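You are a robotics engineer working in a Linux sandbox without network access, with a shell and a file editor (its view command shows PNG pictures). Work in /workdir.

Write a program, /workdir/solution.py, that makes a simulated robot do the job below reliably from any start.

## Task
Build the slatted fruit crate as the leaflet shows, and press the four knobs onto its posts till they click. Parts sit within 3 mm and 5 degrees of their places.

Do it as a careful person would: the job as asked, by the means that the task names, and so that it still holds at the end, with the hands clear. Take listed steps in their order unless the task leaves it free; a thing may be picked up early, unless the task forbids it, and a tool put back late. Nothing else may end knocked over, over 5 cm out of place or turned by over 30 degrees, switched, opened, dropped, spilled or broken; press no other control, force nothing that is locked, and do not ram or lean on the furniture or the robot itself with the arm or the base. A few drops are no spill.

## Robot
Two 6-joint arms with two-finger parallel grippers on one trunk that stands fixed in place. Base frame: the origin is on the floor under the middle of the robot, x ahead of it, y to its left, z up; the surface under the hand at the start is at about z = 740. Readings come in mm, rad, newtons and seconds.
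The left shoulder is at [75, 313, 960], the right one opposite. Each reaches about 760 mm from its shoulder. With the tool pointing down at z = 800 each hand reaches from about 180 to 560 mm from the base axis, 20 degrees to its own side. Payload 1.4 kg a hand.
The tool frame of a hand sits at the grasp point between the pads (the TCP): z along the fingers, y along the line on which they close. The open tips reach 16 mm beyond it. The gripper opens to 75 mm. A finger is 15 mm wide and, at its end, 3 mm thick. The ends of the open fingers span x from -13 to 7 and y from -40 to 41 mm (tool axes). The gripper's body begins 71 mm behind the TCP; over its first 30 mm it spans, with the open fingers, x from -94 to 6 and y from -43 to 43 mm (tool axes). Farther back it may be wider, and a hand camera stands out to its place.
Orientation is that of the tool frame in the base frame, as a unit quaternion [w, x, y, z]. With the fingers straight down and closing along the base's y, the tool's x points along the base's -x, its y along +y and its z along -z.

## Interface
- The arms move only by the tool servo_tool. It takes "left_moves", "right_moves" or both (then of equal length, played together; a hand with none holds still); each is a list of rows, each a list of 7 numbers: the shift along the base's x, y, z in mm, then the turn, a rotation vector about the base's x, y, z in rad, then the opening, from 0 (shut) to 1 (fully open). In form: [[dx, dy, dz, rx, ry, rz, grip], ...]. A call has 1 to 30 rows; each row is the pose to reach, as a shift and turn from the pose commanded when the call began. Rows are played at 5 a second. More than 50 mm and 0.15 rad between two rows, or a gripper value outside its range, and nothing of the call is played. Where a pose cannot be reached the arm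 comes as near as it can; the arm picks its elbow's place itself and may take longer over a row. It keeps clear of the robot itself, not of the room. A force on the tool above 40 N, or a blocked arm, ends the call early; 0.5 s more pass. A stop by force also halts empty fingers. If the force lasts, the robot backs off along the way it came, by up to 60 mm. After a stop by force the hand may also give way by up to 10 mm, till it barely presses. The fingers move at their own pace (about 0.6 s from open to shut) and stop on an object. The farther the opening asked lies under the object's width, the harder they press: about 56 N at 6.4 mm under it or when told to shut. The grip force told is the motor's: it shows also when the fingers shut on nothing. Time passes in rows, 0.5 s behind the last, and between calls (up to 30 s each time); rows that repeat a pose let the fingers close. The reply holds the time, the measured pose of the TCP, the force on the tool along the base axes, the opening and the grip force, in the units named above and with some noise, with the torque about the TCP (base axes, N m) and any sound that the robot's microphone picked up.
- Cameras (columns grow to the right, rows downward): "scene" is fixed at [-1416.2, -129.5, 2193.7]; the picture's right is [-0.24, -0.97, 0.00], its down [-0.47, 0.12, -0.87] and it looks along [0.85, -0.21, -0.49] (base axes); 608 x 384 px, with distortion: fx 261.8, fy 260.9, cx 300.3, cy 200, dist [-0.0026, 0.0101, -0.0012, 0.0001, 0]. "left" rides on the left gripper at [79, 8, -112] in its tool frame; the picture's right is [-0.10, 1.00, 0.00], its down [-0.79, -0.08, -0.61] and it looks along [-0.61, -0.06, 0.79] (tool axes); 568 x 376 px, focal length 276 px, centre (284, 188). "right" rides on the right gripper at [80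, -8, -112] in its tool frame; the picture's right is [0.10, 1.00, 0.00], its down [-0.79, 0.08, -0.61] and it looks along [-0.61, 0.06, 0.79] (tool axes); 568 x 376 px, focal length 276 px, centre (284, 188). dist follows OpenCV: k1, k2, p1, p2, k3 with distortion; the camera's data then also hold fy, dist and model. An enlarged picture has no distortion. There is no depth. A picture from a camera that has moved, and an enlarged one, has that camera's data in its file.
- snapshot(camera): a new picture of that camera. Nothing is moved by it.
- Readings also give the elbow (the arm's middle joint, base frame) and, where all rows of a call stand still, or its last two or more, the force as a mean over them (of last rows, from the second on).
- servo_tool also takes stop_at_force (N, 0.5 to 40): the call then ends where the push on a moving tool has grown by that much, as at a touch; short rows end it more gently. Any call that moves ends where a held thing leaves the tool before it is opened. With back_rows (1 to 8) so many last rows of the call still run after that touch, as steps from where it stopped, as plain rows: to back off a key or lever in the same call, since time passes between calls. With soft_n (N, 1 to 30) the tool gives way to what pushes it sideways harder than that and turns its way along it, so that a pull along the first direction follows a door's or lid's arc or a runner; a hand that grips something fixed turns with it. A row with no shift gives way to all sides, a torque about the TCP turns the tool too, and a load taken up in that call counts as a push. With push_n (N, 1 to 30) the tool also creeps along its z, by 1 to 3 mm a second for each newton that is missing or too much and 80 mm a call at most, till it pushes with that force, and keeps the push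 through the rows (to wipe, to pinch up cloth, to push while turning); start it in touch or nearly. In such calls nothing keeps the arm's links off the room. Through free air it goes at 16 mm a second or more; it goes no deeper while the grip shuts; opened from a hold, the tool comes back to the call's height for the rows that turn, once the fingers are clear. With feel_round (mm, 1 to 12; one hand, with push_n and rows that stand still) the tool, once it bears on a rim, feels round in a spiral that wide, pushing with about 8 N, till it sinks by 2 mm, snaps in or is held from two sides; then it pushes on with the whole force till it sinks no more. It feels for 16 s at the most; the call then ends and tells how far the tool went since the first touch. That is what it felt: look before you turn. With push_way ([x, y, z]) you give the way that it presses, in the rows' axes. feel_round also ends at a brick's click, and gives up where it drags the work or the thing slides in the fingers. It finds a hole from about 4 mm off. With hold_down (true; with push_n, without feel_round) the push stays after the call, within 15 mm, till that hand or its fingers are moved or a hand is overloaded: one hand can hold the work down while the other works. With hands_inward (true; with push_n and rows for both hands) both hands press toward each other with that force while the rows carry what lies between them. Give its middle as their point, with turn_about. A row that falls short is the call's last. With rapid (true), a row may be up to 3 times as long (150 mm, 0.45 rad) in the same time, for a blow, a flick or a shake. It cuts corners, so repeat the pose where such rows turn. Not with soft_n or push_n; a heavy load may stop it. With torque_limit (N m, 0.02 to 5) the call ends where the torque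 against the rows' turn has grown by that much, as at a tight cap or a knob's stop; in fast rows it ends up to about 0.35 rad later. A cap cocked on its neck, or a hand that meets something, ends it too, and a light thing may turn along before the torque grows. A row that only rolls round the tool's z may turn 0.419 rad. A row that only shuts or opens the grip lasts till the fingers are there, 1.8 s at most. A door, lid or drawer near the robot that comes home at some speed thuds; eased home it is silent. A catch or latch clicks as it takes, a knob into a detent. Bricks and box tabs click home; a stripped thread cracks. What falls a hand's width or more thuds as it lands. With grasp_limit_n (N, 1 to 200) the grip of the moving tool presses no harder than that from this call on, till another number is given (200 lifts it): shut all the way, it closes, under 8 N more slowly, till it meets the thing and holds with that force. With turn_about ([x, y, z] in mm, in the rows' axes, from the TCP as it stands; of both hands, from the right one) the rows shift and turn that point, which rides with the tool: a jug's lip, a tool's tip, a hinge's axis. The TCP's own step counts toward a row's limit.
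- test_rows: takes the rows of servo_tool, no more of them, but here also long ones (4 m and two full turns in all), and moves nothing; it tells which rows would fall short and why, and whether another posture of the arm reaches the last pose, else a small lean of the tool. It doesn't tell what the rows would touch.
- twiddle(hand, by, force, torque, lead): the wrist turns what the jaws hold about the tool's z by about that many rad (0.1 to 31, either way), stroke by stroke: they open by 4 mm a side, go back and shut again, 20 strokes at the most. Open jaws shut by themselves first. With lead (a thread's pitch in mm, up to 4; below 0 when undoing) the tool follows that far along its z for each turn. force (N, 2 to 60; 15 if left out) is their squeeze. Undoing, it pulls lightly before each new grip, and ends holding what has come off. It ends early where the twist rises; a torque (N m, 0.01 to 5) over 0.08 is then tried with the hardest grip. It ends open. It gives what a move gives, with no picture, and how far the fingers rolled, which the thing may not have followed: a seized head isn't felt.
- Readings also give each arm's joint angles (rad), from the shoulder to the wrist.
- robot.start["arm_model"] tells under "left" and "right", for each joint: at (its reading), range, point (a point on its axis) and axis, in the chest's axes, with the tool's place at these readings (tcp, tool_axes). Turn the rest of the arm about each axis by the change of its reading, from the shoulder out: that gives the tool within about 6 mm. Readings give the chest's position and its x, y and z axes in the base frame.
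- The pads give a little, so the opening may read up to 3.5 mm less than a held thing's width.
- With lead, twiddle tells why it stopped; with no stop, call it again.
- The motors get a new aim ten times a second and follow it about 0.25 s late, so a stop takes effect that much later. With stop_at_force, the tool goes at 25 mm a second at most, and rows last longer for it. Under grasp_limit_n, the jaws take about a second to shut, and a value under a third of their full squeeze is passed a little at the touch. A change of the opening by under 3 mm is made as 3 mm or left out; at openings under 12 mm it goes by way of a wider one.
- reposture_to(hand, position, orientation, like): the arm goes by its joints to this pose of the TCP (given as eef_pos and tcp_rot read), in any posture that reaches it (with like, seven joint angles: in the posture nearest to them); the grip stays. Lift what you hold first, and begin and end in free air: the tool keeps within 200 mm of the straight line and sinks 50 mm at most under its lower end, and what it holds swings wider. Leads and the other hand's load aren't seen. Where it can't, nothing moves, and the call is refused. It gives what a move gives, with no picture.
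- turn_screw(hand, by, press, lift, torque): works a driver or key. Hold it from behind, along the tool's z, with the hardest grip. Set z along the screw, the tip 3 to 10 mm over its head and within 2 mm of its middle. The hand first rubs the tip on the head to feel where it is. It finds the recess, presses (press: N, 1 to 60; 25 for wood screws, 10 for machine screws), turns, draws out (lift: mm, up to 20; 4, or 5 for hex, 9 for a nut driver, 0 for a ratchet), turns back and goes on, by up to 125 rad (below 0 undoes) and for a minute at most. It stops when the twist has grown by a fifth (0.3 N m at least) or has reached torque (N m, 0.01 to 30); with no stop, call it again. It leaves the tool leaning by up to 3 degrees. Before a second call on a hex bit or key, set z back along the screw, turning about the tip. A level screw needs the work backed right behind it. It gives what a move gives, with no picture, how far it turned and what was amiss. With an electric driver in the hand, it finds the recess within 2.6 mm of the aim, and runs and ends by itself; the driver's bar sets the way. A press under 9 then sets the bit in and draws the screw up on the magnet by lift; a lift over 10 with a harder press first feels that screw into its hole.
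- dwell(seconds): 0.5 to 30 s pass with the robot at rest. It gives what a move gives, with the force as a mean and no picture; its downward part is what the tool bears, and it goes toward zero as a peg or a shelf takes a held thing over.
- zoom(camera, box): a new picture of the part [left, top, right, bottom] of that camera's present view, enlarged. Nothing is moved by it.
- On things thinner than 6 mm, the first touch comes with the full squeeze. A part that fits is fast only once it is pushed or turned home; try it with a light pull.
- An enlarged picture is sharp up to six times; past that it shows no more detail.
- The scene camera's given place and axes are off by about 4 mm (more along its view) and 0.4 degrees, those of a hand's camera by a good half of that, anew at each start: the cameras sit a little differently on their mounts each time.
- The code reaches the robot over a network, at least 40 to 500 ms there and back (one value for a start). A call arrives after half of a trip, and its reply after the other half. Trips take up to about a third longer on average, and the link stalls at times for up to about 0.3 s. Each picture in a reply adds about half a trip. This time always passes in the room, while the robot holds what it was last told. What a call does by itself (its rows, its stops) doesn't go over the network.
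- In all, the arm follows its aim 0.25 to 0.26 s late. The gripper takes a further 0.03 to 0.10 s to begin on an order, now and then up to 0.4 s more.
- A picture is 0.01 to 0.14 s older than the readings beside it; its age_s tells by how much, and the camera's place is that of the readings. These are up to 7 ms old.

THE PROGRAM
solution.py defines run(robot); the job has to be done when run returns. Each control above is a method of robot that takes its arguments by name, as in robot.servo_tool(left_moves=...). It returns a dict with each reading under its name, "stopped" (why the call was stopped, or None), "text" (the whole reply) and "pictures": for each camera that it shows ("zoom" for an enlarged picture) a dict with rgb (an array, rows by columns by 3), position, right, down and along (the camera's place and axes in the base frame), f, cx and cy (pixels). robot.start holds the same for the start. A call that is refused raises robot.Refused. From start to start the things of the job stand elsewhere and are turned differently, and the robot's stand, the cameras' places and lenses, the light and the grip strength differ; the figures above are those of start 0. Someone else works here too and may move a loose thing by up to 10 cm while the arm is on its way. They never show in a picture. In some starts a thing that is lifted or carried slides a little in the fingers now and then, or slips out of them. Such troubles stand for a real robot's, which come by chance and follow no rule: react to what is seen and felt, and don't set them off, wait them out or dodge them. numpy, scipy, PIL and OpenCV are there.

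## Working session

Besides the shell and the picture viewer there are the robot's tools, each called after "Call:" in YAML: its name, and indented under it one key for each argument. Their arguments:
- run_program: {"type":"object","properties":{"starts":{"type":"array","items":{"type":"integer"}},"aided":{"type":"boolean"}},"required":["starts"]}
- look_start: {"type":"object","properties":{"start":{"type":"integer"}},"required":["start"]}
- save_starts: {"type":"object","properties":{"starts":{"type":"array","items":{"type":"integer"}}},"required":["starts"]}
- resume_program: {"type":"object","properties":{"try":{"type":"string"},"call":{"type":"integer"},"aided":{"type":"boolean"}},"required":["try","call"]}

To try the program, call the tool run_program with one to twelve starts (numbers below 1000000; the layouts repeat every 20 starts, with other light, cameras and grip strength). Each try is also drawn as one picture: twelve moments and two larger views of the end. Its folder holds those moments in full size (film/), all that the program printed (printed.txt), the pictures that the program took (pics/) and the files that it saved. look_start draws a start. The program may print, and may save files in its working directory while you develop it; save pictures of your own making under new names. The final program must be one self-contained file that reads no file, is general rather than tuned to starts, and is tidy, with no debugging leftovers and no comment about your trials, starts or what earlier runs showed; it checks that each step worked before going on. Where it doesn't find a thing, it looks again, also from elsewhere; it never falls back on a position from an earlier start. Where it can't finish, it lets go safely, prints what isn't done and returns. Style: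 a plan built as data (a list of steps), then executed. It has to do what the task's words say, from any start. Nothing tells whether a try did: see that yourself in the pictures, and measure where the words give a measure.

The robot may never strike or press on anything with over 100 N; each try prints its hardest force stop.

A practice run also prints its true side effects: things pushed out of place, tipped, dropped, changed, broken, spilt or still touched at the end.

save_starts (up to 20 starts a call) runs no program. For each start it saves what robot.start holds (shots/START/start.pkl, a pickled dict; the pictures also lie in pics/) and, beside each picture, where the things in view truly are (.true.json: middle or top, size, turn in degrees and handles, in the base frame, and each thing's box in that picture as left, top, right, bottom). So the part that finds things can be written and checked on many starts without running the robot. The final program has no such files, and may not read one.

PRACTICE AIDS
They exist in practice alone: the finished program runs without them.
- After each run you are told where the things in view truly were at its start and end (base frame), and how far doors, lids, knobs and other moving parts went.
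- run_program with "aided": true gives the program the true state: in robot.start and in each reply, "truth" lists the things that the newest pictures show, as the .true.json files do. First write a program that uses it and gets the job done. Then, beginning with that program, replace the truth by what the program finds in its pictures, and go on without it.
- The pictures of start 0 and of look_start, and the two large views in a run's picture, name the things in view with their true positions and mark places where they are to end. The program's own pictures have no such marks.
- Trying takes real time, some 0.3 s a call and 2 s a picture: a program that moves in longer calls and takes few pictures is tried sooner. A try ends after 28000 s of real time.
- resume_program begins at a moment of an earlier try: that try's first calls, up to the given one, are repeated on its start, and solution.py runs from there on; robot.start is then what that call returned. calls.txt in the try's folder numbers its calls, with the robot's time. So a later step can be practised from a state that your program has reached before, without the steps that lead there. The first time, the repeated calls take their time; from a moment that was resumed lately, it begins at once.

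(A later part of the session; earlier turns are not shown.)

```bash
cd /workdir && cat src/g_planner.py
```

```text
# ---------------------------------------------------------------- choosing grasps and places

WORK_OPENING, PUSH_OPENING = 38, 6
STEEPEST_LEAN = 0.9
PLAN_MARGIN = REACH_MARGIN + 0.04
Seat = namedtuple("Seat", "name kind colour pose")
Hold = namedtuple("Hold", "cost pose taking")
Grasp = namedtuple("Grasp", "arm part pose hold")


def lowest(solids, pose):
    return min(apply(pose, solid.corners)[:, 2].min() for solid in solids)


def hold_at(along, underside, tilt, lean=0.0, cost=0.0):
    """The tool's pose on a part, with the pads about `along` from its middle and the tips just above its underside.

    To reach farther the tool may lean sideways while taking the part, which then rolls into line with the pads.
    """
    pose = frame((along, 0, 0), tool_down(0, tilt))
    pose = taking = raised(pose, underside + 3.5 - lowest(gripper_solids(WORK_OPENING), pose))
    if lean:
        taking = frame(rotation=rot((lean, 0, 0))) @ pose
        taking = raised(taking, underside + 1 - lowest(gripper_solids(WORK_OPENING), taking))
    return Hold(cost + 0.8 * tilt ** 2 + 4 * abs(lean), pose, taking)


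def slat_holds(kind, choices):
    near_hole = HOLE_INSET - SLAT_LENGTH[kind] / 2
    return [hold_at(near_hole + gap, -SLAT_HEIGHT / 2, *angles,
                    cost=abs(gap - 45) / 400 + 0.5 * (not 0 < gap < -2 * near_hole)) for gap, *angles in choices]


def round_holds(underside, tilts=(0, 0.15, 0.3, 0.45, 0.6)):
    return [hold_at(np.cos(tilt) - 7 * np.sin(tilt), underside, tilt) for tilt in tilts]


# Holds that keep the near hole in view and let the gripper pass between the posts, and holds for mere carrying.
FITTING_HOLDS = {kind: slat_holds(kind, [(42, 0), (45, 0.15), (50, 0.3), (60, 0.45), (30, 0.1), (56, 0.15), (68, 0.6)])
                 for kind in SLAT_LENGTH}
FITTING_HOLDS["knob"] = round_holds(-KNOB_HEIGHT / 2)
CARRYING_HOLDS = {kind: slat_holds(kind, grid(np.linspace(-5, length - 25, 14), np.arange(-0.4, 0.9, 0.2),
                                              [0, -0.18, 0.18, -0.36, 0.36]))
                  for kind, length in SLAT_LENGTH.items()}
CARRYING_HOLDS["knob"] = round_holds(-KNOB_HEIGHT / 2, np.arange(-0.45, 0.9, 0.1))
SIDE_HOLDS = {kind: [Hold(hold.cost, *[inv(ON_SIDE) @ hold.pose] * 2)
                     for hold in CARRYING_HOLDS[kind] if hold.taking is hold.pose] for kind in SLAT_LENGTH}


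def on_side(poses):
    return np.any(poses[..., 2, 1] > 0.7)


def lies_flat(part):
    return part.pose[2, 2] > 0.995 and part.pose[2, 3] < TABLE_Z + part.size[2] / 2 + 4


def width_held(part, hold_pose):
    return round(part.size[np.abs(hold_pose[:3, 1]).argmax()])


def release_pose(part, hold_pose):
    """How a part is let go of on its spot: as it will lie or, if held by its faces, tipped so that it falls flat."""
    lean = np.arctan2(hold_pose[1, 2], -hold_pose[2, 2])
    if abs(lean) < STEEPEST_LEAN:
        return np.eye(4)
    pose = frame(rotation=rot((np.sign(lean) * STEEPEST_LEAN - lean, 0, 0)))
    fingers = gripper_solids(width_held(part, hold_pose) + 12)
    return raised(pose, -part.size[2] / 2 - min(lowest(part.solids, pose), lowest(fingers, pose @ hold_pose)))


def pushing_pose(part, heading, tilt):
    """The tool's pose just behind a part's end, in a level frame on the table beneath the part's middle."""
    fingers, pose = gripper_solids(PUSH_OPENING), frame(rotation=tool_down(heading, tilt))
    pose = raised(pose, 4 - lowest(fingers, pose))
    points = apply(pose, np.vstack([solid.points for solid in fingers]))
    return frame((-part.size[0] / 2 - 8 - points[points[:, 2] < KNOB_HEIGHT, 0].max(), 0, 0)) @ pose


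def alike_poses(arm, kind, poses, count=9):
    """The same placings turned so that they look no different: end for end, or, for a knob, toward the arm."""
    if kind != "knob":
        return np.array([poses, poses @ np.diag([-1, 1, -1, 1] if on_side(poses) else [-1, -1, 1, 1])])
    x, y, _ = np.moveaxis(poses[..., :3, 3] - arm.shoulder, -1, 0)
    turns = 0.4 * np.array([0, 1, -1, 2, -2, 3, -3, 4, -4])[:count]
    return np.array([poses @ flat(0, 0, 0, np.arctan2(y, x) - yaw_of(poses) + turn) for turn in turns])


def margin_over(arm, tools, heights):
    return np.min([arm.solve(raised(tools, height))[1] for height in heights], axis=0)


def entry_height(seat):
    """How far above its seat a part's underside is level with the posts' tips."""
    return POST_TOP - seat.pose[2, 3] + (KNOB_HEIGHT if seat.kind == "knob" else SLAT_HEIGHT) / 2


def fits(part, seat):
    return (part.kind, part.colour) == (seat.kind, seat.colour)


def spine(part):
    return grid(np.linspace(-1, 1, 9) * (part.size[0] - part.size[1]) / 2, [0], [0])


def elbow_room(part):
    """How far from the crate a part's middle line must lie for the gripper to pass the walls built by its turn."""
    return 34 if part.colour == WOOD else 52


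class Planner:
    """Decides which arm takes which part and how, and where parts and crate are to go."""

    def __init__(self, world, table):
        self.world, self.table, self.arms = world, table, world.arms
        self.crate = world.stock[0]
        self.failed = []  # arms and tool poses at which a grasp has not worked

    def loose(self, seat=None):
        """The parts on the table, or those of them that fit a seat."""
        return [p for p in self.world.on(None) if p is not self.crate and (seat is None or fits(p, seat))]

    def has_failed(self, arm, tool):
        misses = [difference(tool, pose) for other, pose in self.failed if other is arm]
        return any(norm(miss[:3]) < 20 and norm(miss[3:]) < 0.2 for miss in misses)

    def is_clear(self, tool, opening=WORK_OPENING, ignore=(), planned=()):
        """Whether the open gripper can come straight down to this pose."""
        stages = [[raised(tool, height) for height in heights] for heights in ((0,), (10, 20, 35, 55, 80, 105, 130))]
        return all(self.world.clearances(way, opening, None, ignore, planned).min() > 2.5 for way in stages)

    @staticmethod
    def reachable_grasps(part, pose, arm, holds, margin=REACH_MARGIN):
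        poses = alike_poses(arm, part.kind, pose)
        margins = margin_over(arm, poses[:, None] @ np.array([hold.taking for hold in holds]), (0, 35))
        costs = 0.01 * np.arange(len(poses))[:, None] + [hold.cost for hold in holds]
        costs += np.maximum(0, 0.2 - margins) + 40 * np.maximum(0, REACH_MARGIN - margins)
        return [(costs[i, k], Grasp(arm, part, poses[i], holds[k])) for i, k in np.argwhere(margins > margin)]

    def clear_grasps(self, options, ignore=(), planned=()):
        for _, grasp in sorted(options, key=lambda option: option[0]):
            tool, opening = grasp.pose @ grasp.hold.taking, width_held(grasp.part, grasp.hold.pose) + 14
            if not self.has_failed(grasp.arm, tool) and self.is_clear(tool, opening, ignore, planned):
                yield grasp

    def carrying_options(self, part, pose=None):
        pose = self.world.pose(part) if pose is None else pose
        holds = (SIDE_HOLDS if on_side(pose) else CARRYING_HOLDS)[part.kind]
        options = [option for arm in self.arms for option in self.reachable_grasps(part, pose, arm, holds, 0.04)]
        return sorted(options, key=lambda option: option[0])

    def fitting_options(self, part, pose, uses):
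        if pose[2, 2] < 0.9:
            return []
        return [option for arm, hold in uses for option in self.reachable_grasps(part, pose, arm, [hold])]

    def can_take(self, arm, part):
        return bool(self.reachable_grasps(part, part.pose, arm, FITTING_HOLDS[part.kind]))

    def way_in(self, arm, seat, hold_pose, crate_pose=None, margin=REACH_MARGIN):
        """The seat, turned so that the arm can bring a part down onto it with this hold, or None."""
        crate_pose = self.crate.pose if crate_pose is None else crate_pose
        poses = alike_poses(arm, seat.kind, crate_pose @ seat.pose)
        margins = margin_over(arm, poses @ hold_pose, (0, entry_height(seat) + 12))
        best = np.argmax(np.minimum(margins, 0.2) - 0.001 * np.arange(len(poses)))
        return inv(crate_pose) @ poses[best] if margins[best] > margin else None

    def all_uses(self, thing):
        return list(itertools.product(self.arms, FITTING_HOLDS[thing.kind]))

    def uses(self, seat, crate_pose=None):
        """The arms and holds that can fill a seat."""
        return [(arm, hold) for arm, hold in self.all_uses(seat) if self.way_in(arm, seat, hold.pose, crate_pose) is not None]

    def fitting_grasp(self, seat):
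        """The best grasp that takes a loose part straight to its seat, or None. Parts near the crate go first."""
        options, uses = [], self.uses(seat)
        for part in self.loose(seat):
            extra = norm(part.pose[:3, 3] - self.crate.pose[:3, 3]) / 1000
            extra += 0.3 * all(self.can_take(arm, part) for arm in self.arms) * (len({arm for arm, _ in uses}) > 1)
            options += [(cost + extra, grasp) for cost, grasp in self.fitting_options(part, part.pose, uses)]
        return next(self.clear_grasps(options), None)

    def spots(self, part, uses, zone=()):
        """Free poses on the table for a part, and how hard it is to take it from each for one of the uses."""
        turns = [0] if part.kind == "knob" else np.arange(12) * np.pi / 12
        x, y, yaw = grid(np.arange(200, 680, 10), np.arange(-760, 760, 10), turns).T
        poses = flat(x, y, TABLE_Z + part.size[2] / 2, yaw)
        taken = [outline(p, p.pose, 19) for p in self.loose() if p is not part] + list(zone)
        crate_pose = self.crate.last_pose if self.crate.pose is None else self.crate.pose
        taken.append(outline(self.crate, crate_pose, 12 if len(zone) else elbow_room(part) - 8))
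        room = self.table.room(apply(poses, spine(part)), taken).min(1)
        poses, room = poses[room > 14], room[room > 14]
        effort = np.full(len(poses), np.inf)
        for arm, hold in uses:
            margins = margin_over(arm, alike_poses(arm, part.kind, poses, 1) @ hold.pose, (0, 35)).max(0)
            effort = np.minimum(effort, np.where(margins > PLAN_MARGIN, hold.cost, np.inf))
        return poses, effort + np.maximum(0, 30 - room) / 60

    def free_spot(self, arm, part, hold_pose, start, poses, costs, uses, planned=()):
        """The cheapest of the poses where the arm can set the part down and one of the uses can take it, or None."""
        turned, opening = alike_poses(arm, part.kind, poses, 3), width_held(part, hold_pose) + 14
        hold_pose = release_pose(part, hold_pose) @ hold_pose
        costs = costs + norm(turned[..., :3, 3] - start[:3, 3]) / 600 + np.abs(wrap(yaw_of(turned) - yaw_of(start))) / 6
        costs[margin_over(arm, turned @ hold_pose, (0, 35)) < PLAN_MARGIN] = np.inf
        order, tried = np.argsort(costs, axis=None)[:np.isfinite(costs).sum()], []
        for spot in turned.reshape(-1, 4, 4)[order[:3000]]:
            if len(tried) < 40 and all(np.abs(spot - other)[:2] @ (60, 0, 0, 1) @ (1, 1) > 25 for other in tried):
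                tried.append(spot)
                if (self.is_clear(raised(spot @ hold_pose, 2), opening, [part])
                        and any(self.clear_grasps(self.fitting_options(part, spot, uses), [part], planned))):
                    return spot
        return None

    def shift(self, part, uses, zone=(), planned=()):
        """A grasp and a spot outside the zone that bring a part to hand for one of the uses, or None."""
        grasps = list(itertools.islice(self.clear_grasps(self.carrying_options(part)), 8))
        for wanted in [uses] + [self.all_uses(part)] * bool(len(zone)):
            poses, effort = self.spots(part, wanted, zone)
            for grasp in grasps:
                spot = self.free_spot(grasp.arm, part, grasp.hold.pose, grasp.pose, poses, effort, wanted, planned)
                if spot is not None:
                    return grasp, spot
        return None

    def unblocking(self, part):
        """A grasp and a spot that take away a neighbour which keeps the fingers from a part, or None."""
        def gap(other):
            return part.solids[0].clearance(apply(inv(part.pose) @ other.pose, other.cloud)).min()

        near = sorted((p for p in self.loose() if p is not part and gap(p) < 70), key=gap)
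        options = self.carrying_options(part)
        if not any(self.clear_grasps(options, near)):
            return None
        for other in [p for p in near if any(self.clear_grasps(options, [p]))] + near:
            zone = [outline(part, part.pose, 70), outline(self.crate, self.crate.pose, elbow_room(other) - 8)]
            if shift := self.shift(other, self.all_uses(other), zone):
                return shift
        return None

    def nudge(self, part):
        """The arm, part, first tool pose and shift of a push to where the fingers can get at it, or None."""
        others = [outline(p, p.pose) for p in self.world.on(None) if p is not part]
        turns = np.arange(0, 2 * np.pi, np.pi / 6 if part.kind == "knob" else np.pi)
        for distance, turn in itertools.product((30, 60, 100), turns):
            level = flat(*part.pose[:2, 3], TABLE_Z, yaw_of(part.pose) + turn)
            shift = frame(distance * level[:3, 0])
            ahead = apply(level, grid(part.size[0] / 2 + np.arange(0, distance + 1, 5), [0], [0]))
            if self.table.room(ahead, others).min() < 6 or not any(
                    self.clear_grasps(self.carrying_options(part, shift @ part.pose), [part])):
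                continue
            for tilt, heading, arm in itertools.product((0.3, 0, 0.55, -0.3), (0, np.pi), self.arms):
                tool = level @ pushing_pose(part, heading, tilt)
                way = np.array([tool] + line(tool, shift @ tool, 20))
                if (margin_over(arm, way, (0, 35)).min() > REACH_MARGIN and not self.has_failed(arm, tool)
                        and all(self.is_clear(pose, PUSH_OPENING, [part]) for pose in way)):
                    return arm, part, tool, shift
        return None

    # -- the crate's working place

    def building_effort(self, poses, seats, margins):
        """For each pose of the crate, how awkward it is to fill the seats there (inf if some are out of reach)."""
        total, efforts = np.zeros(len(poses)), {}
        for seat in seats:
            if (*seat.pose[:2, 3],) not in efforts:
                entry = poses @ raised(seat.pose, entry_height(seat) + 12)
                efforts[(*seat.pose[:2, 3],)] = np.array([np.min([
                    np.where(arm.solve(alike_poses(arm, seat.kind, entry, 1) @ hold.pose)[1].max(0) > margins,
                             hold.cost, np.inf) for hold in FITTING_HOLDS[seat.kind][:5]], axis=0) for arm in self.arms])
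        for _, alike in itertools.groupby(sorted(seats, key=lambda s: s[1:3]), key=lambda s: s[1:3]):
            alike = list(alike)
            effort = np.array([efforts[(*seat.pose[:2, 3],)] for seat in alike])
            total += effort.min(1).sum(0)
            for index, arm in enumerate(self.arms):
                out_of_reach = sum(not self.can_take(arm, part) for part in self.loose(alike[0]))
                total += 3 * np.maximum(0, np.isinf(effort[:, 1 - index]).sum(0) - len(alike) + out_of_reach)
        return total

    def crate_place(self, seats):
        """Where the crate is to stand, the zone it needs, and the first move that clears its way (or None)."""
        now = np.array([*self.crate.pose[:2, 3], yaw_of(self.crate.pose)])
        places = grid(np.arange(280, 660, 12), np.arange(-320, 321, 20), now[2] + np.radians(np.arange(-90, 91, 10)))
        feet = apply(flat(*places[:, :2].T, TABLE_Z, places[:, 2]), [(x, y, 0) for x, y in POSTS])
        places = np.vstack([now, places[self.table.room(feet).min(1) > 18]])
        moves = np.arange(len(places)) > 0
        costs = self.building_effort(flat(*places[:, :2].T, TABLE_Z, places[:, 2]), seats,
                                     np.where(moves, PLAN_MARGIN, REACH_MARGIN + 0.01))
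        costs += 1.2 * moves + norm((places - now) * (1, 1, 120)) / 500
        places, moves, costs = (values[np.isfinite(costs)] for values in (places, moves, costs))
        ways = now + np.linspace(0, 1, 13)[:, None, None] * (places - now)
        ways = flat(ways[..., 0], ways[..., 1], TABLE_Z, ways[..., 2])
        parts, into = self.loose(), np.linalg.inv(ways)
        in_way = np.zeros((len(parts), len(places)), bool)
        for row, part in zip(in_way, parts):
            local = apply(into, apply(part.pose, spine(part)))[..., :2]
            gaps = norm(np.maximum(np.abs(local) - self.crate.size[:2] / 2, 0)).min(2)
            row[:] = (gaps[-1] < elbow_room(part) - 6 * ~moves) | (moves & (gaps[1:].min(0) < 21))
        for farsighted, index in itertools.product((True, False), np.argsort(costs + in_way.sum(0))[:240:4]):
            way = ways[:, index]
            blockers = [part for part, near in zip(parts, in_way[:, index])
                        if near or (farsighted and self.screened(part, way[-1], seats))]
            shifts = self.clearing(way, blockers, seats)
            if shifts is not None and (not moves[index] or self.drag(way[-1])):
                note("crate place", places[index].round(2), "cost %.2f" % costs[index], blockers)  # DEV
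                return way[-1] if moves[index] else None, shifts
        raise Failure("there is no room to work on the crate")

    def walls(self, part, crate_pose, seats, turn=-1, slack=12):
        """The crate's parts as they will stand at that turn for a part like this, set to and fro to be safe."""
        due = [i for i, seat in enumerate(seats) if fits(part, seat)]
        built = [p.seat for p in self.world.stock if p.seat] + seats[:due[min(turn, len(due) - 1)]]
        pieces = [(self.crate, np.eye(4))] + [(next(p for p in self.world.stock if fits(p, s)), s.pose) for s in built]
        return [(piece, frame((x, 0, 0)) @ crate_pose @ pose) for piece, pose in pieces for x in (-slack, 18 + slack)]

    def screened(self, part, crate_pose, seats):
        """Whether the crate, standing there, will keep the hands from a part when its turn comes."""
        def distance(thing):
            return norm((thing.pose - crate_pose)[:2, 3])

        if distance(part) > 350:
            return False
        turn = sum(distance(other) < distance(part) + 30 for other in self.loose(part))
        easy = self.carrying_options(part)[:20] + self.fitting_options(part, part.pose, self.all_uses(part))
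        return not any(self.clear_grasps(easy, self.world.stock, self.walls(part, crate_pose, seats, turn, 6)))

    def clearing(self, way, blockers, seats):
        """The grasps and spots that take the blockers out of the crate's way, or None if there is no room."""
        saved, shifts = self.world.save(), []
        for part in sorted(blockers, key=lambda p: -p.size[0]):
            zone = [outline(self.crate, pose, 16) for pose in way]
            zone.append(outline(self.crate, way[-1], elbow_room(part) - 6))
            seat = next(s for s in seats if fits(part, s))
            shifts.append(self.shift(part, self.uses(seat, way[-1]), zone, self.walls(part, way[-1], seats)))
            if shifts[-1] is None:
                break
            part.pose = shifts[-1][1]
        self.world.restore(saved)
        return None if None in shifts else shifts

    def drag(self, goal):
        """The arm, its hold on a post and the crate's poses for the longest pull toward goal, or None."""
        way = np.array([self.crate.pose] + line(self.crate.pose, goal, 7, 0.04))
        tops = [p.pose[2, 3] + SLAT_HEIGHT / 2 for p in self.world.on(self.crate) if p.kind != "knob"]
        bare = [post for post in POSTS if not any(
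            p.kind == "knob" and norm(p.pose[:2, 3] - post) < 20 for p in self.world.on(self.crate))]
        options = []
        for arm, post, hold in itertools.product(self.arms, bare, round_holds(max(tops + [90]))):
            holds = flat(*post, 0, np.arange(24) * np.pi / 12) @ hold.pose
            margins = margin_over(arm, way[:, None] @ holds, (0, 60))
            counts = np.cumprod(margins > REACH_MARGIN, axis=0).sum(0)
            options += [(-count + hold.cost - min(0.3, margins[:count, k].min()), arm, holds[k], way[:count])
                        for k, count in enumerate(counts) if count > min(4, len(way) - 1)]
        return next((option[1:] for option in sorted(options, key=lambda option: option[0])
                     if not self.has_failed(option[1], way[0] @ option[2]) and self.is_clear(way[0] @ option[2])), None)
```

```bash
cd /workdir && cat src/h_builder.py src/z_run.py
```

```text
# ---------------------------------------------------------------- the job

# Where the left arm's tool goes to look over the table (x, y, z, heading, tilt); the right arm mirrors it.
VIEWS = [(330, 150, 950, -0.5, 0.05), (300, 330, 960, 0.0, 0.0), (330, 480, 950, 0.4, 0.05), (220, 220, 950, -0.3, -0.1),
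         (460, 170, 940, 1.2, 0.1), (460, 500, 940, -1.2, 0.1), (420, 160, 940, -1.2, 0.15), (430, 330, 950, 0.1, 0.2),
         (400, 440, 940, 1.3, 0.1), (260, 420, 950, 1.0, 0.0), (400, 60, 950, -0.2, 0.3), (280, 60, 940, -1.4, 0.0)]
ATTEMPTS = 8
KNOB_PUSH, SLAT_PUSH = 34.0, 20.0  # newtons at the most


class Builder(Rig):
    """Carries out the steps of the plan."""

    def __init__(self, robot, plan):
        self.crate = Part("crate", WOOD)
        self.seats = [seat for step in plan for seat in step.seats]
        parts = [Part(seat.kind, seat.colour) for seat in self.seats]
        super().__init__(robot, [self.crate] + sorted(parts, key=lambda p: (-p.size[0], -p.colour)))
        self.planner = self.crate_planned = None

    def unfilled(self, seats):
        filled = [part.seat.name for part in self.world.stock if part.seat]
        return [seat for seat in seats if seat.name not in filled]

    # -- looking around

    def go_to_view(self, arm, view):
        x, y, z, heading, tilt = view
        self.travel(arm, frame((x, arm.side * y, z), tool_down(arm.side * heading, tilt)))

    def calibrate(self, step):
        """Finds how the cameras sit, from pictures that show the fingertips against changing backgrounds."""
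        for arm in self.arms:
            pictures = []
            for view in VIEWS[3::-1]:
                self.go_to_view(arm, view)
                pictures.append(self.snapshot(arm))
            if not self.world.fit_fingertips(arm, pictures):
                raise Failure(f"the {arm.hand} camera does not show the fingertips")
            note("mount", arm.errors[MOUNT][:3], self.world.tipdev)  # DEV

    def survey(self, step):
        """Finds the parts and the table's edges."""
        shots = []
        for arm, view in itertools.product(self.arms[::-1], VIEWS[:6]):
            self.go_to_view(arm, view)
            picture = self.look(arm)
            shots.append((arm, arm.angles, picture, self.world.blind(arm, picture)[0]))
        self.find_missing()
        views = [(picture, arm.correction(angles) @ picture.read_pose @ inv(arm.mount) @ arm.camera_in_tool(), blind)
                 for arm, angles, picture, blind in shots]
        self.planner = Planner(self.world, Table(self.world, views))

    def find_missing(self):
        """Looks from one place after another, the most promising first, until every part is found."""
        def missing():
            return [part for part in self.world.stock if part.pose is None]

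        def distance(choice):
            arm, (x, y, _, heading, _) = choice
            centre = x + 90 * np.cos(heading), arm.side * (y + 90 * np.sin(heading))
            hints = [part.last_pose[:2, 3] for part in missing() if part.last_pose is not None]
            return min([norm(hint - centre) for hint in hints], default=0) + 150 * (arm not in self.out)

        choices = list(itertools.product(self.arms, VIEWS[::-1]))
        while missing():
            if not choices:
                names = ", ".join(map(repr, missing()))
                for part in self.world.on(None):
                    self.world.forget(part)
                raise Failure(f"not found: {names}")
            arm, view = choices.pop(int(np.argmin([distance(choice) for choice in choices])))
            self.go_to_view(arm, view)
            self.look(arm)

    def still_near(self, part, planned):
        """The part's pose, provided that it has not been moved from where it was planned with."""
        if part not in self.world.parts or norm((self.world.pose(part) - planned)[:3, 3]) > 15:
            raise Failure(f"the {part} is no longer where it was")
        return self.world.pose(part)

    # -- taking and setting down

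    def come_down(self, arm, part, hold, opening, rise):
        """Brings the fingers down to a pose relative to a part, under the camera's eye."""
        planned = self.world.pose(part)

        def goal(height):
            return raised(self.still_near(part, planned) @ hold, height)

        self.planner.failed.append((arm, goal(0)))
        arm.grip = opening / FULL_OPENING
        self.travel(arm, self.drawn_in(arm, goal(rise + 45), 0, np.inf))
        self.look(arm)
        for _ in range(4):
            self.travel(arm, goal(rise))
            self.look(arm)
            miss = difference(goal(rise), arm.tool())
            if norm(miss[:3]) < 3 and norm(miss[3:]) < 0.03:
                break
        if self.world.clearances(line(arm.tool(), goal(0), 8), opening).min() < 1:
            raise Failure(f"something lies too near the {part}")
        if self.straight(arm, goal(0), 7)["stopped"]:
            raise Failure(f"the fingers met something at the {part}")
        self.look(arm)
        miss = difference(goal(0), arm.tool())
        note("at", part, miss[:3].round(1), np.degrees(miss[3:]).round(1), level=2)  # DEV
        if norm(miss[:3]) > 2.5:
            self.straight(arm, goal(0), 5)
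        if norm((goal(0) - arm.tool())[:3, 3]) > 7:
            raise Failure(f"the arm does not get to the {part}")

    def close_on(self, arm, part, hold, width, rise):
        self.come_down(arm, part, hold, width + 14, rise)
        self.set_opening(arm, 0)
        if not width - 4 <= arm.opening <= width + 2:
            self.set_opening(arm, width + 14)
            self.world.forget(part)
            raise Failure(f"the fingers did not get the {part}")
        self.planner.failed.pop()

    def take(self, grasp):
        arm, part, pose, hold = grasp
        note("take", arm.hand, part, pose[:3, 3].round(0), "hold", hold.pose[:3, 3].round(0), round(np.arcsin(hold.pose[0, 2]), 2))  # DEV
        part.pose = inv(self.world.parent_pose(part)) @ pose
        self.close_on(arm, part, hold.taking, width_held(part, hold.pose), part.size[2] + 6)
        lift = 32 if part.parent is None else max(10, POST_TOP + 20 - part.pose[2, 3])
        offset = difference(inv(arm.tool()) @ self.world.pose(part), inv(hold.taking)) * (1, 0, 1, 0, 1, 0)
        self.world.put(part, arm, displaced(inv(hold.pose), offset), np.array([1.0, 0.3, 1.0, 0.008, 0.015, 0.008]))
        arm.load = part
        self.straight(arm, raised(arm.tool(), lift), 10)
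        self.look(arm)

    def let_go(self, arm, width):
        arm.load = None
        self.set_opening(arm, width + 12)

    def rise(self, arm, height):
        self.follow(arm, self.upward(arm, arm.tool(), height))

    def set_down(self, arm, spot):
        part = arm.load
        note("set down", part, spot[:3, 3].round(0), np.degrees(yaw_of(spot)).round(0))  # DEV
        width, release = width_held(part, inv(part.pose)), spot @ release_pose(part, inv(part.pose))
        self.travel(arm, raised(release, 32) @ inv(part.pose))
        self.look(arm)
        way = [raised(release, height) @ inv(part.pose) for height in (4, 12, 22)]
        if self.world.clearances(way, width + 12, (part, part.pose)).min() < 1:
            raise Failure(f"the place for the {part} is no longer free")
        self.straight(arm, raised(release, 0.5) @ inv(part.pose), 7)
        pose = self.world.pose(part)
        self.let_go(arm, width)
        self.world.put(part, None, flat(*pose[:2, 3], spot[2, 3], yaw_of(pose)),
                       resting(2.0, 1e-3 if part.kind == "knob" else 0.015))
        if width < part.size[1]:
            self.world.forget(part)
            self.straight(arm, arm.tool() @ frame((0, 0, -70)), 9)
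        self.rise(arm, arm.tool()[2, 3] + 55)
        self.look(arm)
        self.find_missing()

    def move(self, grasp, spot):
        self.take(grasp)
        self.set_down(grasp.arm, spot)

    def push(self, arm, part, tool, shift):
        """Slides a part along the table with the fingertips."""
        note("push", arm.hand, part, part.pose[:3, 3].round(0), shift[:2, 3].round(0))  # DEV
        self.come_down(arm, part, inv(part.pose) @ tool, PUSH_OPENING, KNOB_HEIGHT + 6)
        ahead = unit(shift[:3, 3])
        self.straight(arm, frame(8 * ahead) @ shift @ arm.tool(), 6)
        self.straight(arm, frame(-6 * ahead) @ arm.tool(), 6)
        self.world.put(part, None, shift @ self.world.pose(part), resting(5.0, 1e-3 if part.kind == "knob" else 0.05))
        self.rise(arm, TABLE_Z + 110)
        self.look(arm)

    # -- the crate's place

    def arrange(self, step=None):
        """Draws the crate to where the arms reach all its sides, after clearing its way."""
        for _ in range(20):
            self.find_missing()
            goal, shifts = self.planner.crate_place(self.unfilled(self.seats))
            if shifts:
                self.move(*shifts[0])
            elif goal is None:
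                return
            else:
                self.pull(*self.planner.drag(goal))
        raise Failure("the crate could not be brought within reach")

    def pull(self, arm, hold, way):
        crate = self.crate
        note("pull", arm.hand, hold[:3, 3].round(0), "to", way[-1][:2, 3].round(0), np.degrees(yaw_of(way[-1])).round(0))  # DEV
        rise = POST_TOP + 28 - hold[2, 3]
        self.close_on(arm, crate, hold, 2 * POST_RADIUS, rise)
        hold = raised(inv(crate.pose) @ arm.tool(), 1)
        self.follow(arm, [pose @ hold for pose in way[1:]])
        self.let_go(arm, SLAT_WIDTH)
        pose = arm.tool() @ inv(hold)
        self.world.put(crate, None, flat(*pose[:2, 3], TABLE_Z, yaw_of(pose)), resting(4.0, 0.04))
        self.rise(arm, arm.tool()[2, 3] + rise + 15)
        self.look(arm)

    # -- building

    def build(self, step):
        """Fills a step's seats, the one that is hardest to reach first."""
        while seats := self.unfilled(step.seats):
            self.find_missing()
            seat = min(seats, key=lambda s: len(self.planner.uses(s)))
            if not self.planner.uses(seat):
                self.arrange()
            grasp = self.planner.fitting_grasp(seat) or self.bring_to_hand(seat)
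            self.crate_planned = self.crate.pose
            self.take(grasp)
            self.still_near(self.crate, self.crate_planned)
            pose = self.planner.way_in(grasp.arm, seat, inv(grasp.part.pose), margin=REACH_MARGIN / 2)
            if pose is None:
                raise Failure(f"the {grasp.part} cannot be brought to its place as it is held")
            self.fit_on(grasp.arm, seat._replace(pose=pose))

    def bring_to_hand(self, seat):
        """Makes a part that cannot go straight to its seat ready for that, and gives the grasp for it."""
        planner = self.planner
        for _ in range(5):
            parts = planner.loose(seat)
            shifts = itertools.chain((planner.shift(part, planner.uses(seat)) for part in parts),
                                     map(planner.unblocking, parts))
            if shift := next(filter(None, shifts), None):
                self.move(*shift)
            elif nudge := next(filter(None, map(planner.nudge, parts)), None):
                self.push(*nudge)
            else:
                self.arrange()
            self.find_missing()
            if grasp := planner.fitting_grasp(seat):
                return grasp
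        raise Failure("no part for this step can be brought within reach")

    def fit_on(self, arm, seat):
        """Puts the load onto its posts and sees that it is home."""
        part, self.clicked = arm.load, False
        self.travel(arm, self.tool_for(arm, seat, 12))
        self.look(arm)
        hold = inv(part.pose)
        try:
            if part.kind == "knob":
                self.enter(arm, seat, 9)
                self.press(arm, self.tool_for(arm, seat, -KNOB_DEPTH), KNOB_PUSH)
            else:
                self.enter(arm, seat, 12)
                self.slide_down(arm, seat, 12)
            part.seat = seat if self.clicked or part.kind != "knob" else None
        except Slip as slip:
            print(slip)
        self.let_go(arm, part.size[1])
        self.world.put(part, self.crate, seat.pose, np.array([0.7, 0.7, 3.0, 0.02, 0.02, 0.005]))
        self.rise(arm, TABLE_Z + POST_TOP + 45)
        self.look(arm)
        if not self.seems_seated(arm, part, seat):
            self.push_home(arm, part, seat, hold)
        part.seat, miss = seat, difference(part.pose, seat.pose) * (1, 1, 0, 0, 0, 1)
        self.world.put(part, self.crate, displaced(seat.pose, miss), resting(0.5, 0.004))

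    def tool_for(self, arm, seat, height):
        """The tool's pose that holds the load's underside so far above the posts' tips, over its seat."""
        return self.still_near(self.crate, self.crate_planned) @ raised(seat.pose, entry_height(seat) + height) @ inv(arm.load.pose)

    def hole_offsets(self, arm, seat):
        """Where the lower mouths of the load's holes are, seen from the tips of their posts."""
        part = arm.load
        mouths = (part.holes if part.kind in SLAT_LENGTH else np.zeros((1, 3))) - UP * part.size[2] / 2
        tips = apply(raised(seat.pose, entry_height(seat)), mouths)
        return apply(inv(self.still_near(self.crate, self.crate_planned)) @ self.world.pose(part), mouths) - tips

    def line_up(self, arm, seat):
        """Brings the load's holes just over the posts' tips."""
        gain = np.ones(6)
        for tolerance in np.linspace(1.0, 2.2, 9):
            self.straight(arm, displaced(arm.tool(), gain * difference(self.tool_for(arm, seat, 4), arm.tool())), 4)
            self.look(arm)
            offsets = self.hole_offsets(arm, seat)
            note("line up", offsets.ravel().round(1), level=2)  # DEV
            if norm(offsets[:, :2]).max() < tolerance and np.ptp(offsets[:, 2]) < 4:
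                return
            gain[:] = 0.7
            gain[2] *= not 1 < offsets[:, 2].min() < 8
        raise Failure(f"the {arm.load} could not be lined up with the posts")

    def enter(self, arm, seat, depth):
        """Sets the load on the posts' tips and sees that it has gone over them."""
        for _ in range(4):
            self.line_up(arm, seat)
            stopped = self.straight(arm, self.tool_for(arm, seat, -depth), 3)["stopped"]
            self.world.loosen(arm.load, in_hand(2.0, 0.06))
            self.world.loosen(self.crate, resting(1.0, 0.005))
            self.look(arm)
            offsets = self.hole_offsets(arm, seat)
            note("entered", offsets.ravel().round(1), arm.force, stopped)  # DEV
            if self.clicked or (not stopped and offsets[:, 2].max() < -depth / 2 and norm(offsets[:, :2]).max() < 2.5):
                return
            self.straight(arm, raised(arm.tool(), depth + 8), 4)
            self.world.loosen(arm.load, in_hand(1.0, 0.03))
            self.look(arm)
        raise Failure(f"the {arm.load} would not go onto the posts")

    def slide_down(self, arm, seat, depth):
        """Takes the slat in the hand down its two posts, from that depth to as low as the gripper has room."""
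        heights = np.arange(-depth, 2 - entry_height(seat), -2.0)
        clear = self.world.clearances([self.tool_for(arm, seat, h) for h in heights], WORK_OPENING - 2) > 2.5
        last = heights[max(0, np.cumprod(clear).sum() - 1)]
        for height in np.linspace(-depth, last, 2 + int(-last // 60))[1:]:
            if self.straight(arm, self.tool_for(arm, seat, height), 6)["stopped"]:
                break
            self.world.loosen(self.crate, resting(1.0, 0.005))
        note("release", round(entry_height(seat) + last), "above the seat", arm.force, level=2)  # DEV

    def press(self, arm, goal, limit):
        """Presses down over goal until a click or that push, keeping the soft arm from straying sideways."""
        goal, start, force, sent = arm.as_read(goal), arm.read_pose, arm.force[2], np.zeros(6)
        for _ in range(30):
            if self.clicked or arm.force[2] - force > limit:
                break
            step = difference(goal, arm.read_pose) * (0.8, 0.8, 0, 0.6, 0.6, 0.6) - (0, 0, 2.5, 0, 0, 0)
            if self.servo(arm, [step / 2, step])["stopped"]:
                return
            sent += step
            note("press", difference(arm.read_pose, goal)[:3].round(1), arm.force, level=2)  # DEV
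        note("pressed", self.clicked, arm.force, (sent - difference(arm.read_pose, start))[:3].round(1))  # DEV
        self.servo(arm, np.linspace(0, 1, 7)[1:, None] * (difference(arm.read_pose, start) - sent))

    def seems_seated(self, arm, part, seat):
        """Whether a part that has been let go of is home. Looks again from higher up when in doubt."""
        for height in (0, 25, 25):
            if height:
                self.travel(arm, self.drawn_in(arm, raised(arm.tool(), height), 0, np.inf))
                self.look(arm)
            if part not in self.world.parts:
                raise Failure(f"the {part} has not stayed on the crate")
            miss, support = difference(part.pose, seat.pose), self.support.get(part, UNSEEN)
            seen = support.share > 0.55 and support.length > 40
            note("seated", part, miss[:3].round(1), np.degrees(miss[3:]).round(1), np.round(support, 2))  # DEV
            if self.clicked or (part.seat and seen and norm(miss[:3]) < 4.5 and norm(miss[3:]) < 0.05):
                return True
        if part.seat is None and not (seen and norm(miss[:2]) < 4.5):
            if not seen:
                self.world.forget(part)
            raise Failure(f"the {part} has missed its posts")
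        return False

    def push_home(self, arm, part, seat, hold):
        """Presses on a part with the shut fingertips: a knob must click, a slat must stop them at its height."""
        def goal(height):
            return self.still_near(self.crate, self.crate_planned) @ raised(seat.pose, height) @ hold

        hold = raised(hold, part.size[2] / 2 - lowest(gripper_solids(0), hold))
        self.set_opening(arm, 0)
        self.travel(arm, goal(20 + max(0, part.pose[2, 3] - seat.pose[2, 3])))
        self.look(arm)
        if not self.straight(arm, goal(7), 4)["stopped"]:
            self.press(arm, goal(0), KNOB_PUSH if part.kind == "knob" else SLAT_PUSH)
        self.look(arm)
        height = arm.tool()[2, 3] - goal(0)[2, 3]
        note("pushed home", part, round(height, 1), self.clicked, level=0)  # DEV
        self.rise(arm, TABLE_Z + POST_TOP + 45)
        if part.pose is None:
            self.world.put(part, self.crate, seat.pose, perched(part))
        if not (self.clicked if part.kind == "knob" else abs(height) < 4.5):
            part.seat = None
            self.world.loosen(part, perched(part))
            self.look(arm)
            raise Failure(f"the {part} has not gone all the way down")

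    # -- when something has gone wrong

    def put_away(self, arm):
        """Sets the load down on a free spot from which it is easily taken again."""
        part = arm.load
        uses = self.planner.all_uses(part)
        spot = self.planner.free_spot(arm, part, inv(part.pose), self.world.pose(part), *self.planner.spots(part, uses), uses)
        if spot is None:
            raise Failure(f"there is no room to set the {part} down")
        self.set_down(arm, spot)

    def back_off(self):
        """Opens empty hands and raises the hands clear of the posts."""
        for arm in self.out:
            if not arm.load:
                self.set_opening(arm, max(arm.opening, WORK_OPENING - 2))
            self.rise(arm, TABLE_Z + POST_TOP + 40)

    def start_over(self):
        """Gets back to empty hands, with every part found and each loose one flat on the table if possible."""
        self.back_off()
        if self.planner is not None:
            self.find_missing()
            for arm in (arm for arm in self.arms if arm.load):
                self.put_away(arm)
            for part in (part for part in self.world.on(self.crate) if part.seat is None):
                grasp = next(self.planner.clear_grasps(self.planner.carrying_options(part)), None)
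                if grasp is None:
                    raise Failure(f"the {part} cannot be taken off the posts")
                self.take(grasp)
                self.put_away(grasp.arm)
            for part in sorted(self.planner.loose(), key=lambda p: -p.pose[2, 3]):
                if not lies_flat(part) and (shift := self.planner.shift(part, self.planner.all_uses(part))):
                    self.move(*shift)

    def withdraw(self, step=None):
        for arm in list(self.out):
            self.park(arm)

    def give_up(self):
        """Sets down what the hands hold and takes them away, as far as that can be done safely."""
        actions = [self.back_off] + [functools.partial(self.put_away, arm) for arm in self.arms if arm.load]
        for action in actions + [self.withdraw]:
            try:
                action()
            except Failure as failure:
                print(f"stopping: {failure}")

    def carry_out(self, step):
        """Runs a step, starting it over from what the cameras show whenever it goes wrong."""
        for attempt in range(ATTEMPTS):
            try:
                if attempt:
                    self.start_over()
                step.action(self, step)
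                return True
            except (Failure, np.linalg.LinAlgError) as failure:
                print(f"{step.name}: {failure}")
        return False


Step = namedtuple("Step", "name action seats", defaults=[()])


def layer(number, kind, colour):
    height = RUNNER_HEIGHT + (number + 0.5) * SLAT_HEIGHT
    places = [(i * POST_X, 0, height, np.pi / 2) if kind == "short" else (0, i * POST_Y, height, 0) for i in (1, -1)]
    return [Seat(f"layer {number}, side {side}", kind, colour, flat(*place)) for side, place in enumerate(places)]


KNOB_SEATS = [Seat(f"post {number}", "knob", BROWN, flat(x, y, POST_TOP - KNOB_DEPTH + KNOB_HEIGHT / 2, 0))
              for number, (x, y) in enumerate(POSTS)]
PLAN = [
    Step("calibrate the hand cameras", Builder.calibrate),
    Step("find the parts", Builder.survey),
    Step("bring the floor within reach", Builder.arrange),
    Step("first two short slats", Builder.build, layer(0, "short", WOOD)),
    Step("two long plain slats", Builder.build, layer(1, "long", WOOD)),
    Step("second two short slats", Builder.build, layer(2, "short", WOOD)),
    Step("two long red slats", Builder.build, layer(3, "long", RED)),
    Step("last two short slats", Builder.build, layer(4, "short", WOOD)),
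    Step("two long green slats", Builder.build, layer(5, "long", GREEN)),
    Step("four knobs", Builder.build, KNOB_SEATS),
    Step("take the hands away", Builder.withdraw),
]


def run(robot):
    builder = Builder(robot, PLAN)
    for number, step in enumerate(PLAN):
        if not builder.carry_out(step):
            builder.give_up()
            print("Not done: " + "; ".join(later.name for later in PLAN[number:]))
            return
    print("The crate is built.")
```

```bash
cd /workdir && sed -n 276,342p src/d_world.py; cat dev/note.py dev/build.py dev/x_inject.py dev/seek.py dev/raw.py dev/lib.py dev/sub.py
```

```text
        def edge_score(shifts, blur):
            smooth = cv2.GaussianBlur(likeness[some], (31, 1), 2 * blur - 2)
            return smooth[np.arange(len(some)), np.clip(2 * (shifts + span) + 0.5, 0, 4 * span).astype(int)].sum(1)

        def area_score(shifts, blur):
            maps = np.stack([cv2.GaussianBlur(m * seen, (0, 0), blur) for m in picture.maps])
            maps /= cv2.GaussianBlur(seen, (0, 0), blur) + 0.02
            moved, step = pixels[outline] + shifts.reshape(len(shifts), -1, 2), blur * edges.normal[outline]
            inner, outer = (np.clip(moved + sign * step, 0, picture.size - 1).astype(int).T for sign in (-1, 1))
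            colour = edges.colour[outline, None]
            return (maps[colour, inner[1], inner[0]] - maps[colour, outer[1], outer[0]]).sum(0)

        found = [self._search(across[some], edge_score)]
        if len(outline) >= 20:
            found.append(self._search(motion[outline].reshape(-1, len(self.cov)), area_score))
        for guess in found:
            if all(np.percentile(np.abs(across @ (guess - other)), 90) > 1.5 for other in guesses):
                guesses.append(guess)
        return guesses

    def _refine(self, arm, picture, blind, moved):
        """Fits the model's edges to the real ones from a guess. Gives a score and each part's support."""
        prior = np.linalg.inv(self.cov)
        self.shift(moved)
        for limit in (5.0, 4.0, 3.0, 2.0):
            edges = self.edges(arm, picture, blind)
            if len(edges.owner) < 10:
                self.shift(-moved)
                return -np.inf, {}
            pixels, depth, motion = self.linearise(arm, picture, edges)
            rows = (motion * edges.normal[:, :, None]).sum(1)
            reach = np.clip(1.5 + 2.5 * np.sqrt((rows @ self.cov * rows).sum(1)), 2.0, limit)
            offset, quality = picture.find_edges(edges, pixels, reach)
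            noise = np.hypot(0.35, 0.15 * picture.f / depth)
            step = np.zeros(len(prior))
            for width in (1.0, 0.6, 0.4, 0.3):
                inlier = 1 / (1 + ((offset - rows @ step) / np.maximum(1.6 * noise, width * reach)) ** 2) ** 2
                weight = edges.weight * inlier * np.clip(2.5 * quality - 0.5, 0, 1) / noise ** 2
                information = prior + rows.T * weight @ rows
                step = np.linalg.solve(information, rows.T @ (weight * offset) - prior @ moved)
            self.shift(step)
            moved = moved + step
        cov = np.linalg.inv(information)
        self.cov = (cov + cov.T) / 2
        good = (quality > 0.3) & (np.abs(offset - rows @ step) < 2.5 * noise + 0.3)
        length = edges.weight * 10 * depth / picture.f * np.where(edges.outline, 1.0, 0.4)
        self.traces.append((edges, pixels + (rows @ step)[:, None] * edges.normal, offset - rows @ step, quality, good))  # DEV
        support = {}
        for number in np.unique(edges.owner):
            part, own = self.parts[number], edges.owner == number
            zones = [own]
            if part.kind in SLAT_LENGTH and part.parent is None:
                across = own & (np.abs(edges.point[:, 1]) < SLAT_WIDTH / 2 - 0.5)
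                ends = [across & (way * edges.point[:, 0] > 0) for way in (-1, 1)]
                zones += [end for end in ends if length[end].sum() > 30]
            support[part] = Support(length[own].sum(), min(np.average(good[z], weights=length[z]) for z in zones))
        return edges.weight @ (good * quality - 0.3) - 0.15 * moved @ prior @ moved, support

    def fit(self, arm, picture):
        """Fits the model to a picture. Gives each part's visible edge length and the share of it that was found."""
        if not self.parts:
            return {}
        self.traces = []  # DEV
        blind, before, results = self.blind(arm, picture), self.save(), []
        for guess in self._guesses(arm, picture, blind):
            self.restore(before)


NOTES, CALLS = [], [0]
def note(*a, level=1):
    NOTES.append((level, '[%d] ' % CALLS[0] + '  ' * (level - 1) + ' '.join(str(x) for x in a)))
    if level <= int(__import__('os').environ.get('V', 0)): print(NOTES[-1][1])
import sys,glob
final='final' in sys.argv
src=''.join(open(f).read() for f in sorted(glob.glob('/workdir/src/[a-z]_*.py')))
if final: src=''.join(l for l in src.splitlines(True) if '# DEV' not in l)
else:
    src=src.replace('print(f"{step.name}: {failure}")','note(f"FAIL {step.name}: {failure}", level=0)')
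    src+=open('/workdir/dev/note.py').read()+open('/workdir/dev/recorder.py').read()
    for extra in sys.argv[1:]: src+='\n'+open(extra).read()
compile(src,'solution.py','exec'); open('/workdir/solution.py','w').write(src); print(len(src.splitlines()),'lines','final' if final else 'dev')
ATTEMPTS = 14
class Injecting(Builder):
    """drops parts on purpose to practise the recovery"""
    def drop(self, arm, way):
        rows = [[*map(float, difference(arm.as_read(p), arm.read_pose)), 0.0] for p in way]
        rows[-1][-1] = 0.7; rows += [rows[-1]] * 3
        r = self.robot.servo_tool(**{arm.hand + '_moves': rows}); arm.read(r); self.world.arm_moved(arm, np.ones(6))
        note('INJECT drop', arm.load, self.world.pose(arm.load)[:3, 3].round(), level=0)
        self.servo(arm, np.zeros((5, 6)))
    def take(self, grasp):
        super().take(grasp); arm, rng = grasp.arm, self.rng
        if rng.random() < self.rate and abs(grasp.hold.pose[1, 2]) < 0.5:
            for _ in range(50):
                step = np.r_[rng.normal(size=2) * 14, rng.uniform(10, 100), 0, 0, rng.normal() * 0.12]
                goal = displaced(arm.tool(), step); goal = displaced(goal, np.r_[0, 0, 0, self.world.pose(arm.load)[:3, 0] * rng.normal() * 0.4])
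                way = line(arm.tool(), goal, 25)
                if arm.solve(np.array(way))[1].min() > 0.1 and self.world.clearances(way, 60, (arm.load, arm.load.pose)).min() > 4: return self.drop(arm, way)
    def slide_down(self, arm, seat, depth):
        if self.rng.random() < self.rate / 3: self.drop(arm, [arm.tool()])
        super().slide_down(arm, seat, depth)
    def press(self, arm, goal, limit):
        if arm.load and self.rng.random() < self.rate: self.drop(arm, [arm.tool()])
        super().press(arm, goal, limit)
    def seems_seated(self, arm, part, seat):
        return super().seems_seated(arm, part, seat) and (part.kind == 'knob' or self.rng.random() > 0.15)
def real_run(robot):
    b = Injecting(robot, PLAN); seed = int(abs(robot.start['left_eef_pos'][0]) * 10)
    b.rng, b.rate = np.random.default_rng(seed), 0.3
    for number, step in enumerate(PLAN):
        if number == 2 and seed % 2: b.planner.unblocking = lambda part: None; note('no unblocking', level=0)
        if not b.carry_out(step):
            b.give_up(); print('Not done', step.name); return
    print('The crate is built.')
"""usage: seek.py run call... ; fits and seeks in these pictures with the present src and draws them"""
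exec(open('/workdir/dev/lib.py').read()); exec(open('/workdir/dev/note.py').read()); import os
def one(i):
    W,arm,pic,rgb=state(sys.argv[1],i); r=Rig.__new__(Rig); r.world=W; r.arms=W.arms; W.trace=None; t=time.time(); CALLS[0]=i
    before=set(W.parts); sup=W.fit(arm,pic); sup.update(r.seek(arm,pic))
    new=[p for p in W.parts if p not in before]
    print(i,'missing',[p for p in W.stock if p.pose is None],'new',[(p,p.pose[:3,3].round(0),np.degrees(yaw_of(p.pose)).round(0),'zz %.2f'%p.pose[2,2],'%.2f'%sup.get(p,UNSEEN).share) for p in new],'%.1fs'%(time.time()-t))
    im=draw_trace(rgb,W.trace,float(os.environ.get('S',1.0))); cv2.putText(im,str(i),(5,25),0,0.8,(255,255,255),2); return im
from multiprocessing import Pool
ims=Pool(2).map(one,list(map(int,sys.argv[2:])),1)
tile(ims,'/workdir/dev/t.png',2 if len(ims)<7 else 3)
"""usage: raw.py RUN:call ... ; the plain pictures"""
exec(open('/workdir/dev/lib.py').read()); import os
ims=[]
for a in sys.argv[1:]:
    d,i=a.split(':'); log,_=run_data(d); i=int(i)
    while log[i][0]!='snapshot': i+=1
    im=cv2.imdecode(list(log[i][2]['pictures'].values())[0]['rgb'],1)[:,:,::-1].copy(); s=float(os.environ.get('S',1)); im=cv2.resize(im,None,fx=s,fy=s,interpolation=cv2.INTER_CUBIC)
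    cv2.putText(im,f'{d[-3:]}:{i}',(5,25),0,0.8,(255,255,255),2); ims.append(im)
tile(ims,'/workdir/dev/t.png',2 if len(ims)<5 else 3)
import glob,pickle,json,sys,time
sys.path.insert(0,'/workdir/dev')
from tile import tile
for f in sorted(glob.glob('/workdir/src/[a-y]_*.py')): exec(compile(open(f).read(),f,'exec'))
np.set_printoptions(precision=2,suppress=True,linewidth=220)
def truth_parts(s):
    th={}
    for c in ['scene','left','right']:
        for t in json.load(open(f'/workdir/shots/{s%20}/pics/000_{c}.true.json'))['things']: th[(t['name'],tuple(t['centre']))]=t
    out=[]
    for t in th.values():
        n=t['name']; c=t['centre']; y=np.radians(t['yaw'])
        if 'crate' in n: out.append(('crate',WOOD,flat(c[0],c[1],740,y)))
        elif 'knob' in n: out.append(('knob',BROWN,flat(*c,0)))
        else: out.append((n.split()[0],{'plain':WOOD,'red':RED,'green':GREEN}[n.split()[1]],flat(*c,y)))
    return out
def draw_trace(rgb,trace,s=2):
    im=cv2.resize(np.ascontiguousarray(rgb[:,:,::-1]),None,fx=s,fy=s,interpolation=cv2.INTER_CUBIC)
    if trace is None: return im
    e,px,res,q,good=trace
    for p,g,qq in zip(px,good,q):
        cv2.circle(im,(int(p[0]*s*4-2),int(p[1]*s*4-2)),3,(0,255,255) if g else (255,0,255) if qq>0.3 else (255,100,0),-1,cv2.LINE_AA,2)
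    return im
_runs={}
def run_data(d):
    if d not in _runs:
        p=glob.glob(f'/workdir/runs/{d}*')[0]; _runs[d]=pickle.load(open(p+'/log.pkl','rb')),pickle.load(open(p+'/states.pkl','rb'))
    return _runs[d]
def state(d,i):
    """world, arm, picture, rgb before the fit of call i of run d"""
    log,states=run_data(d); s=states[i]; arms=[Arm(h,log[0][2]) for h in HANDS]; stock=[Part(p['kind'],p['colour']) for p in s['parts']]
    W=World(arms,stock); W.cov=s['cov'].copy(); de=lambda r: r and (arms if r[0]=='arm' else stock)[r[1]]
    for a,v in zip(arms,s['arms']): a.__dict__.update(v); a.load=de(v['load'])
    for p,v in zip(stock,s['parts']): p.pose,p.last_pose,p.parent=v['pose'],v['last_pose'],de(v['parent']); p.seat=v.get('seat') and Seat(*v['seat'])
    arm=arms[s['arm']]; p=log[i][2]['pictures'][arm.hand]; p=dict(p,rgb=cv2.imdecode(p['rgb'],1))
    return W,arm,Picture(p),p['rgb']
def fmt(sup): return " ".join("%s%.0f" % (p.kind[0], 100 * s.share) for p, s in sup.items() if s.length > 60)
def planner_at(d,i):
    """world and planner at the last picture not after call i"""
    log,states=run_data(d); i=max(k for k in states if k<=i); W,arm,pic,rgb=state(d,i); W.fit(arm,pic)
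    tb=Table.__new__(Table); tb.top=cv2.imread(glob.glob(f'/workdir/runs/{d}*')[0]+'/table.png',0)//255
    return W,Planner(W,tb)
def draw_map(P,extra=()):
    tb=P.table; im=cv2.cvtColor(tb.top*200+40,cv2.COLOR_GRAY2BGR)
    for p in P.world.on(None): tb.paint(im,[outline(p,p.pose)],{WOOD:(60,140,200),BROWN:(20,50,110),RED:(0,0,255),GREEN:(0,160,0)}[p.colour])
    for o in extra: tb.paint(im,[o],(255,0,255))
    return cv2.resize(im[::-1,::-1].copy(),None,fx=1.4,fy=1.4)
def sub(f,a,b):
    f='/workdir/src/'+f; s=open(f).read(); assert s.count(a)==1,(f,a,s.count(a)); open(f,'w').write(s.replace(a,b))
def between(f,a,b,new):
    f='/workdir/src/'+f; s=open(f).read(); assert s.count(a)==1,(f,a,s.count(a)); i=s.index(a); j=s.index(b,i) if b else len(s); open(f,'w').write(s[:i]+new+s[j:])
```

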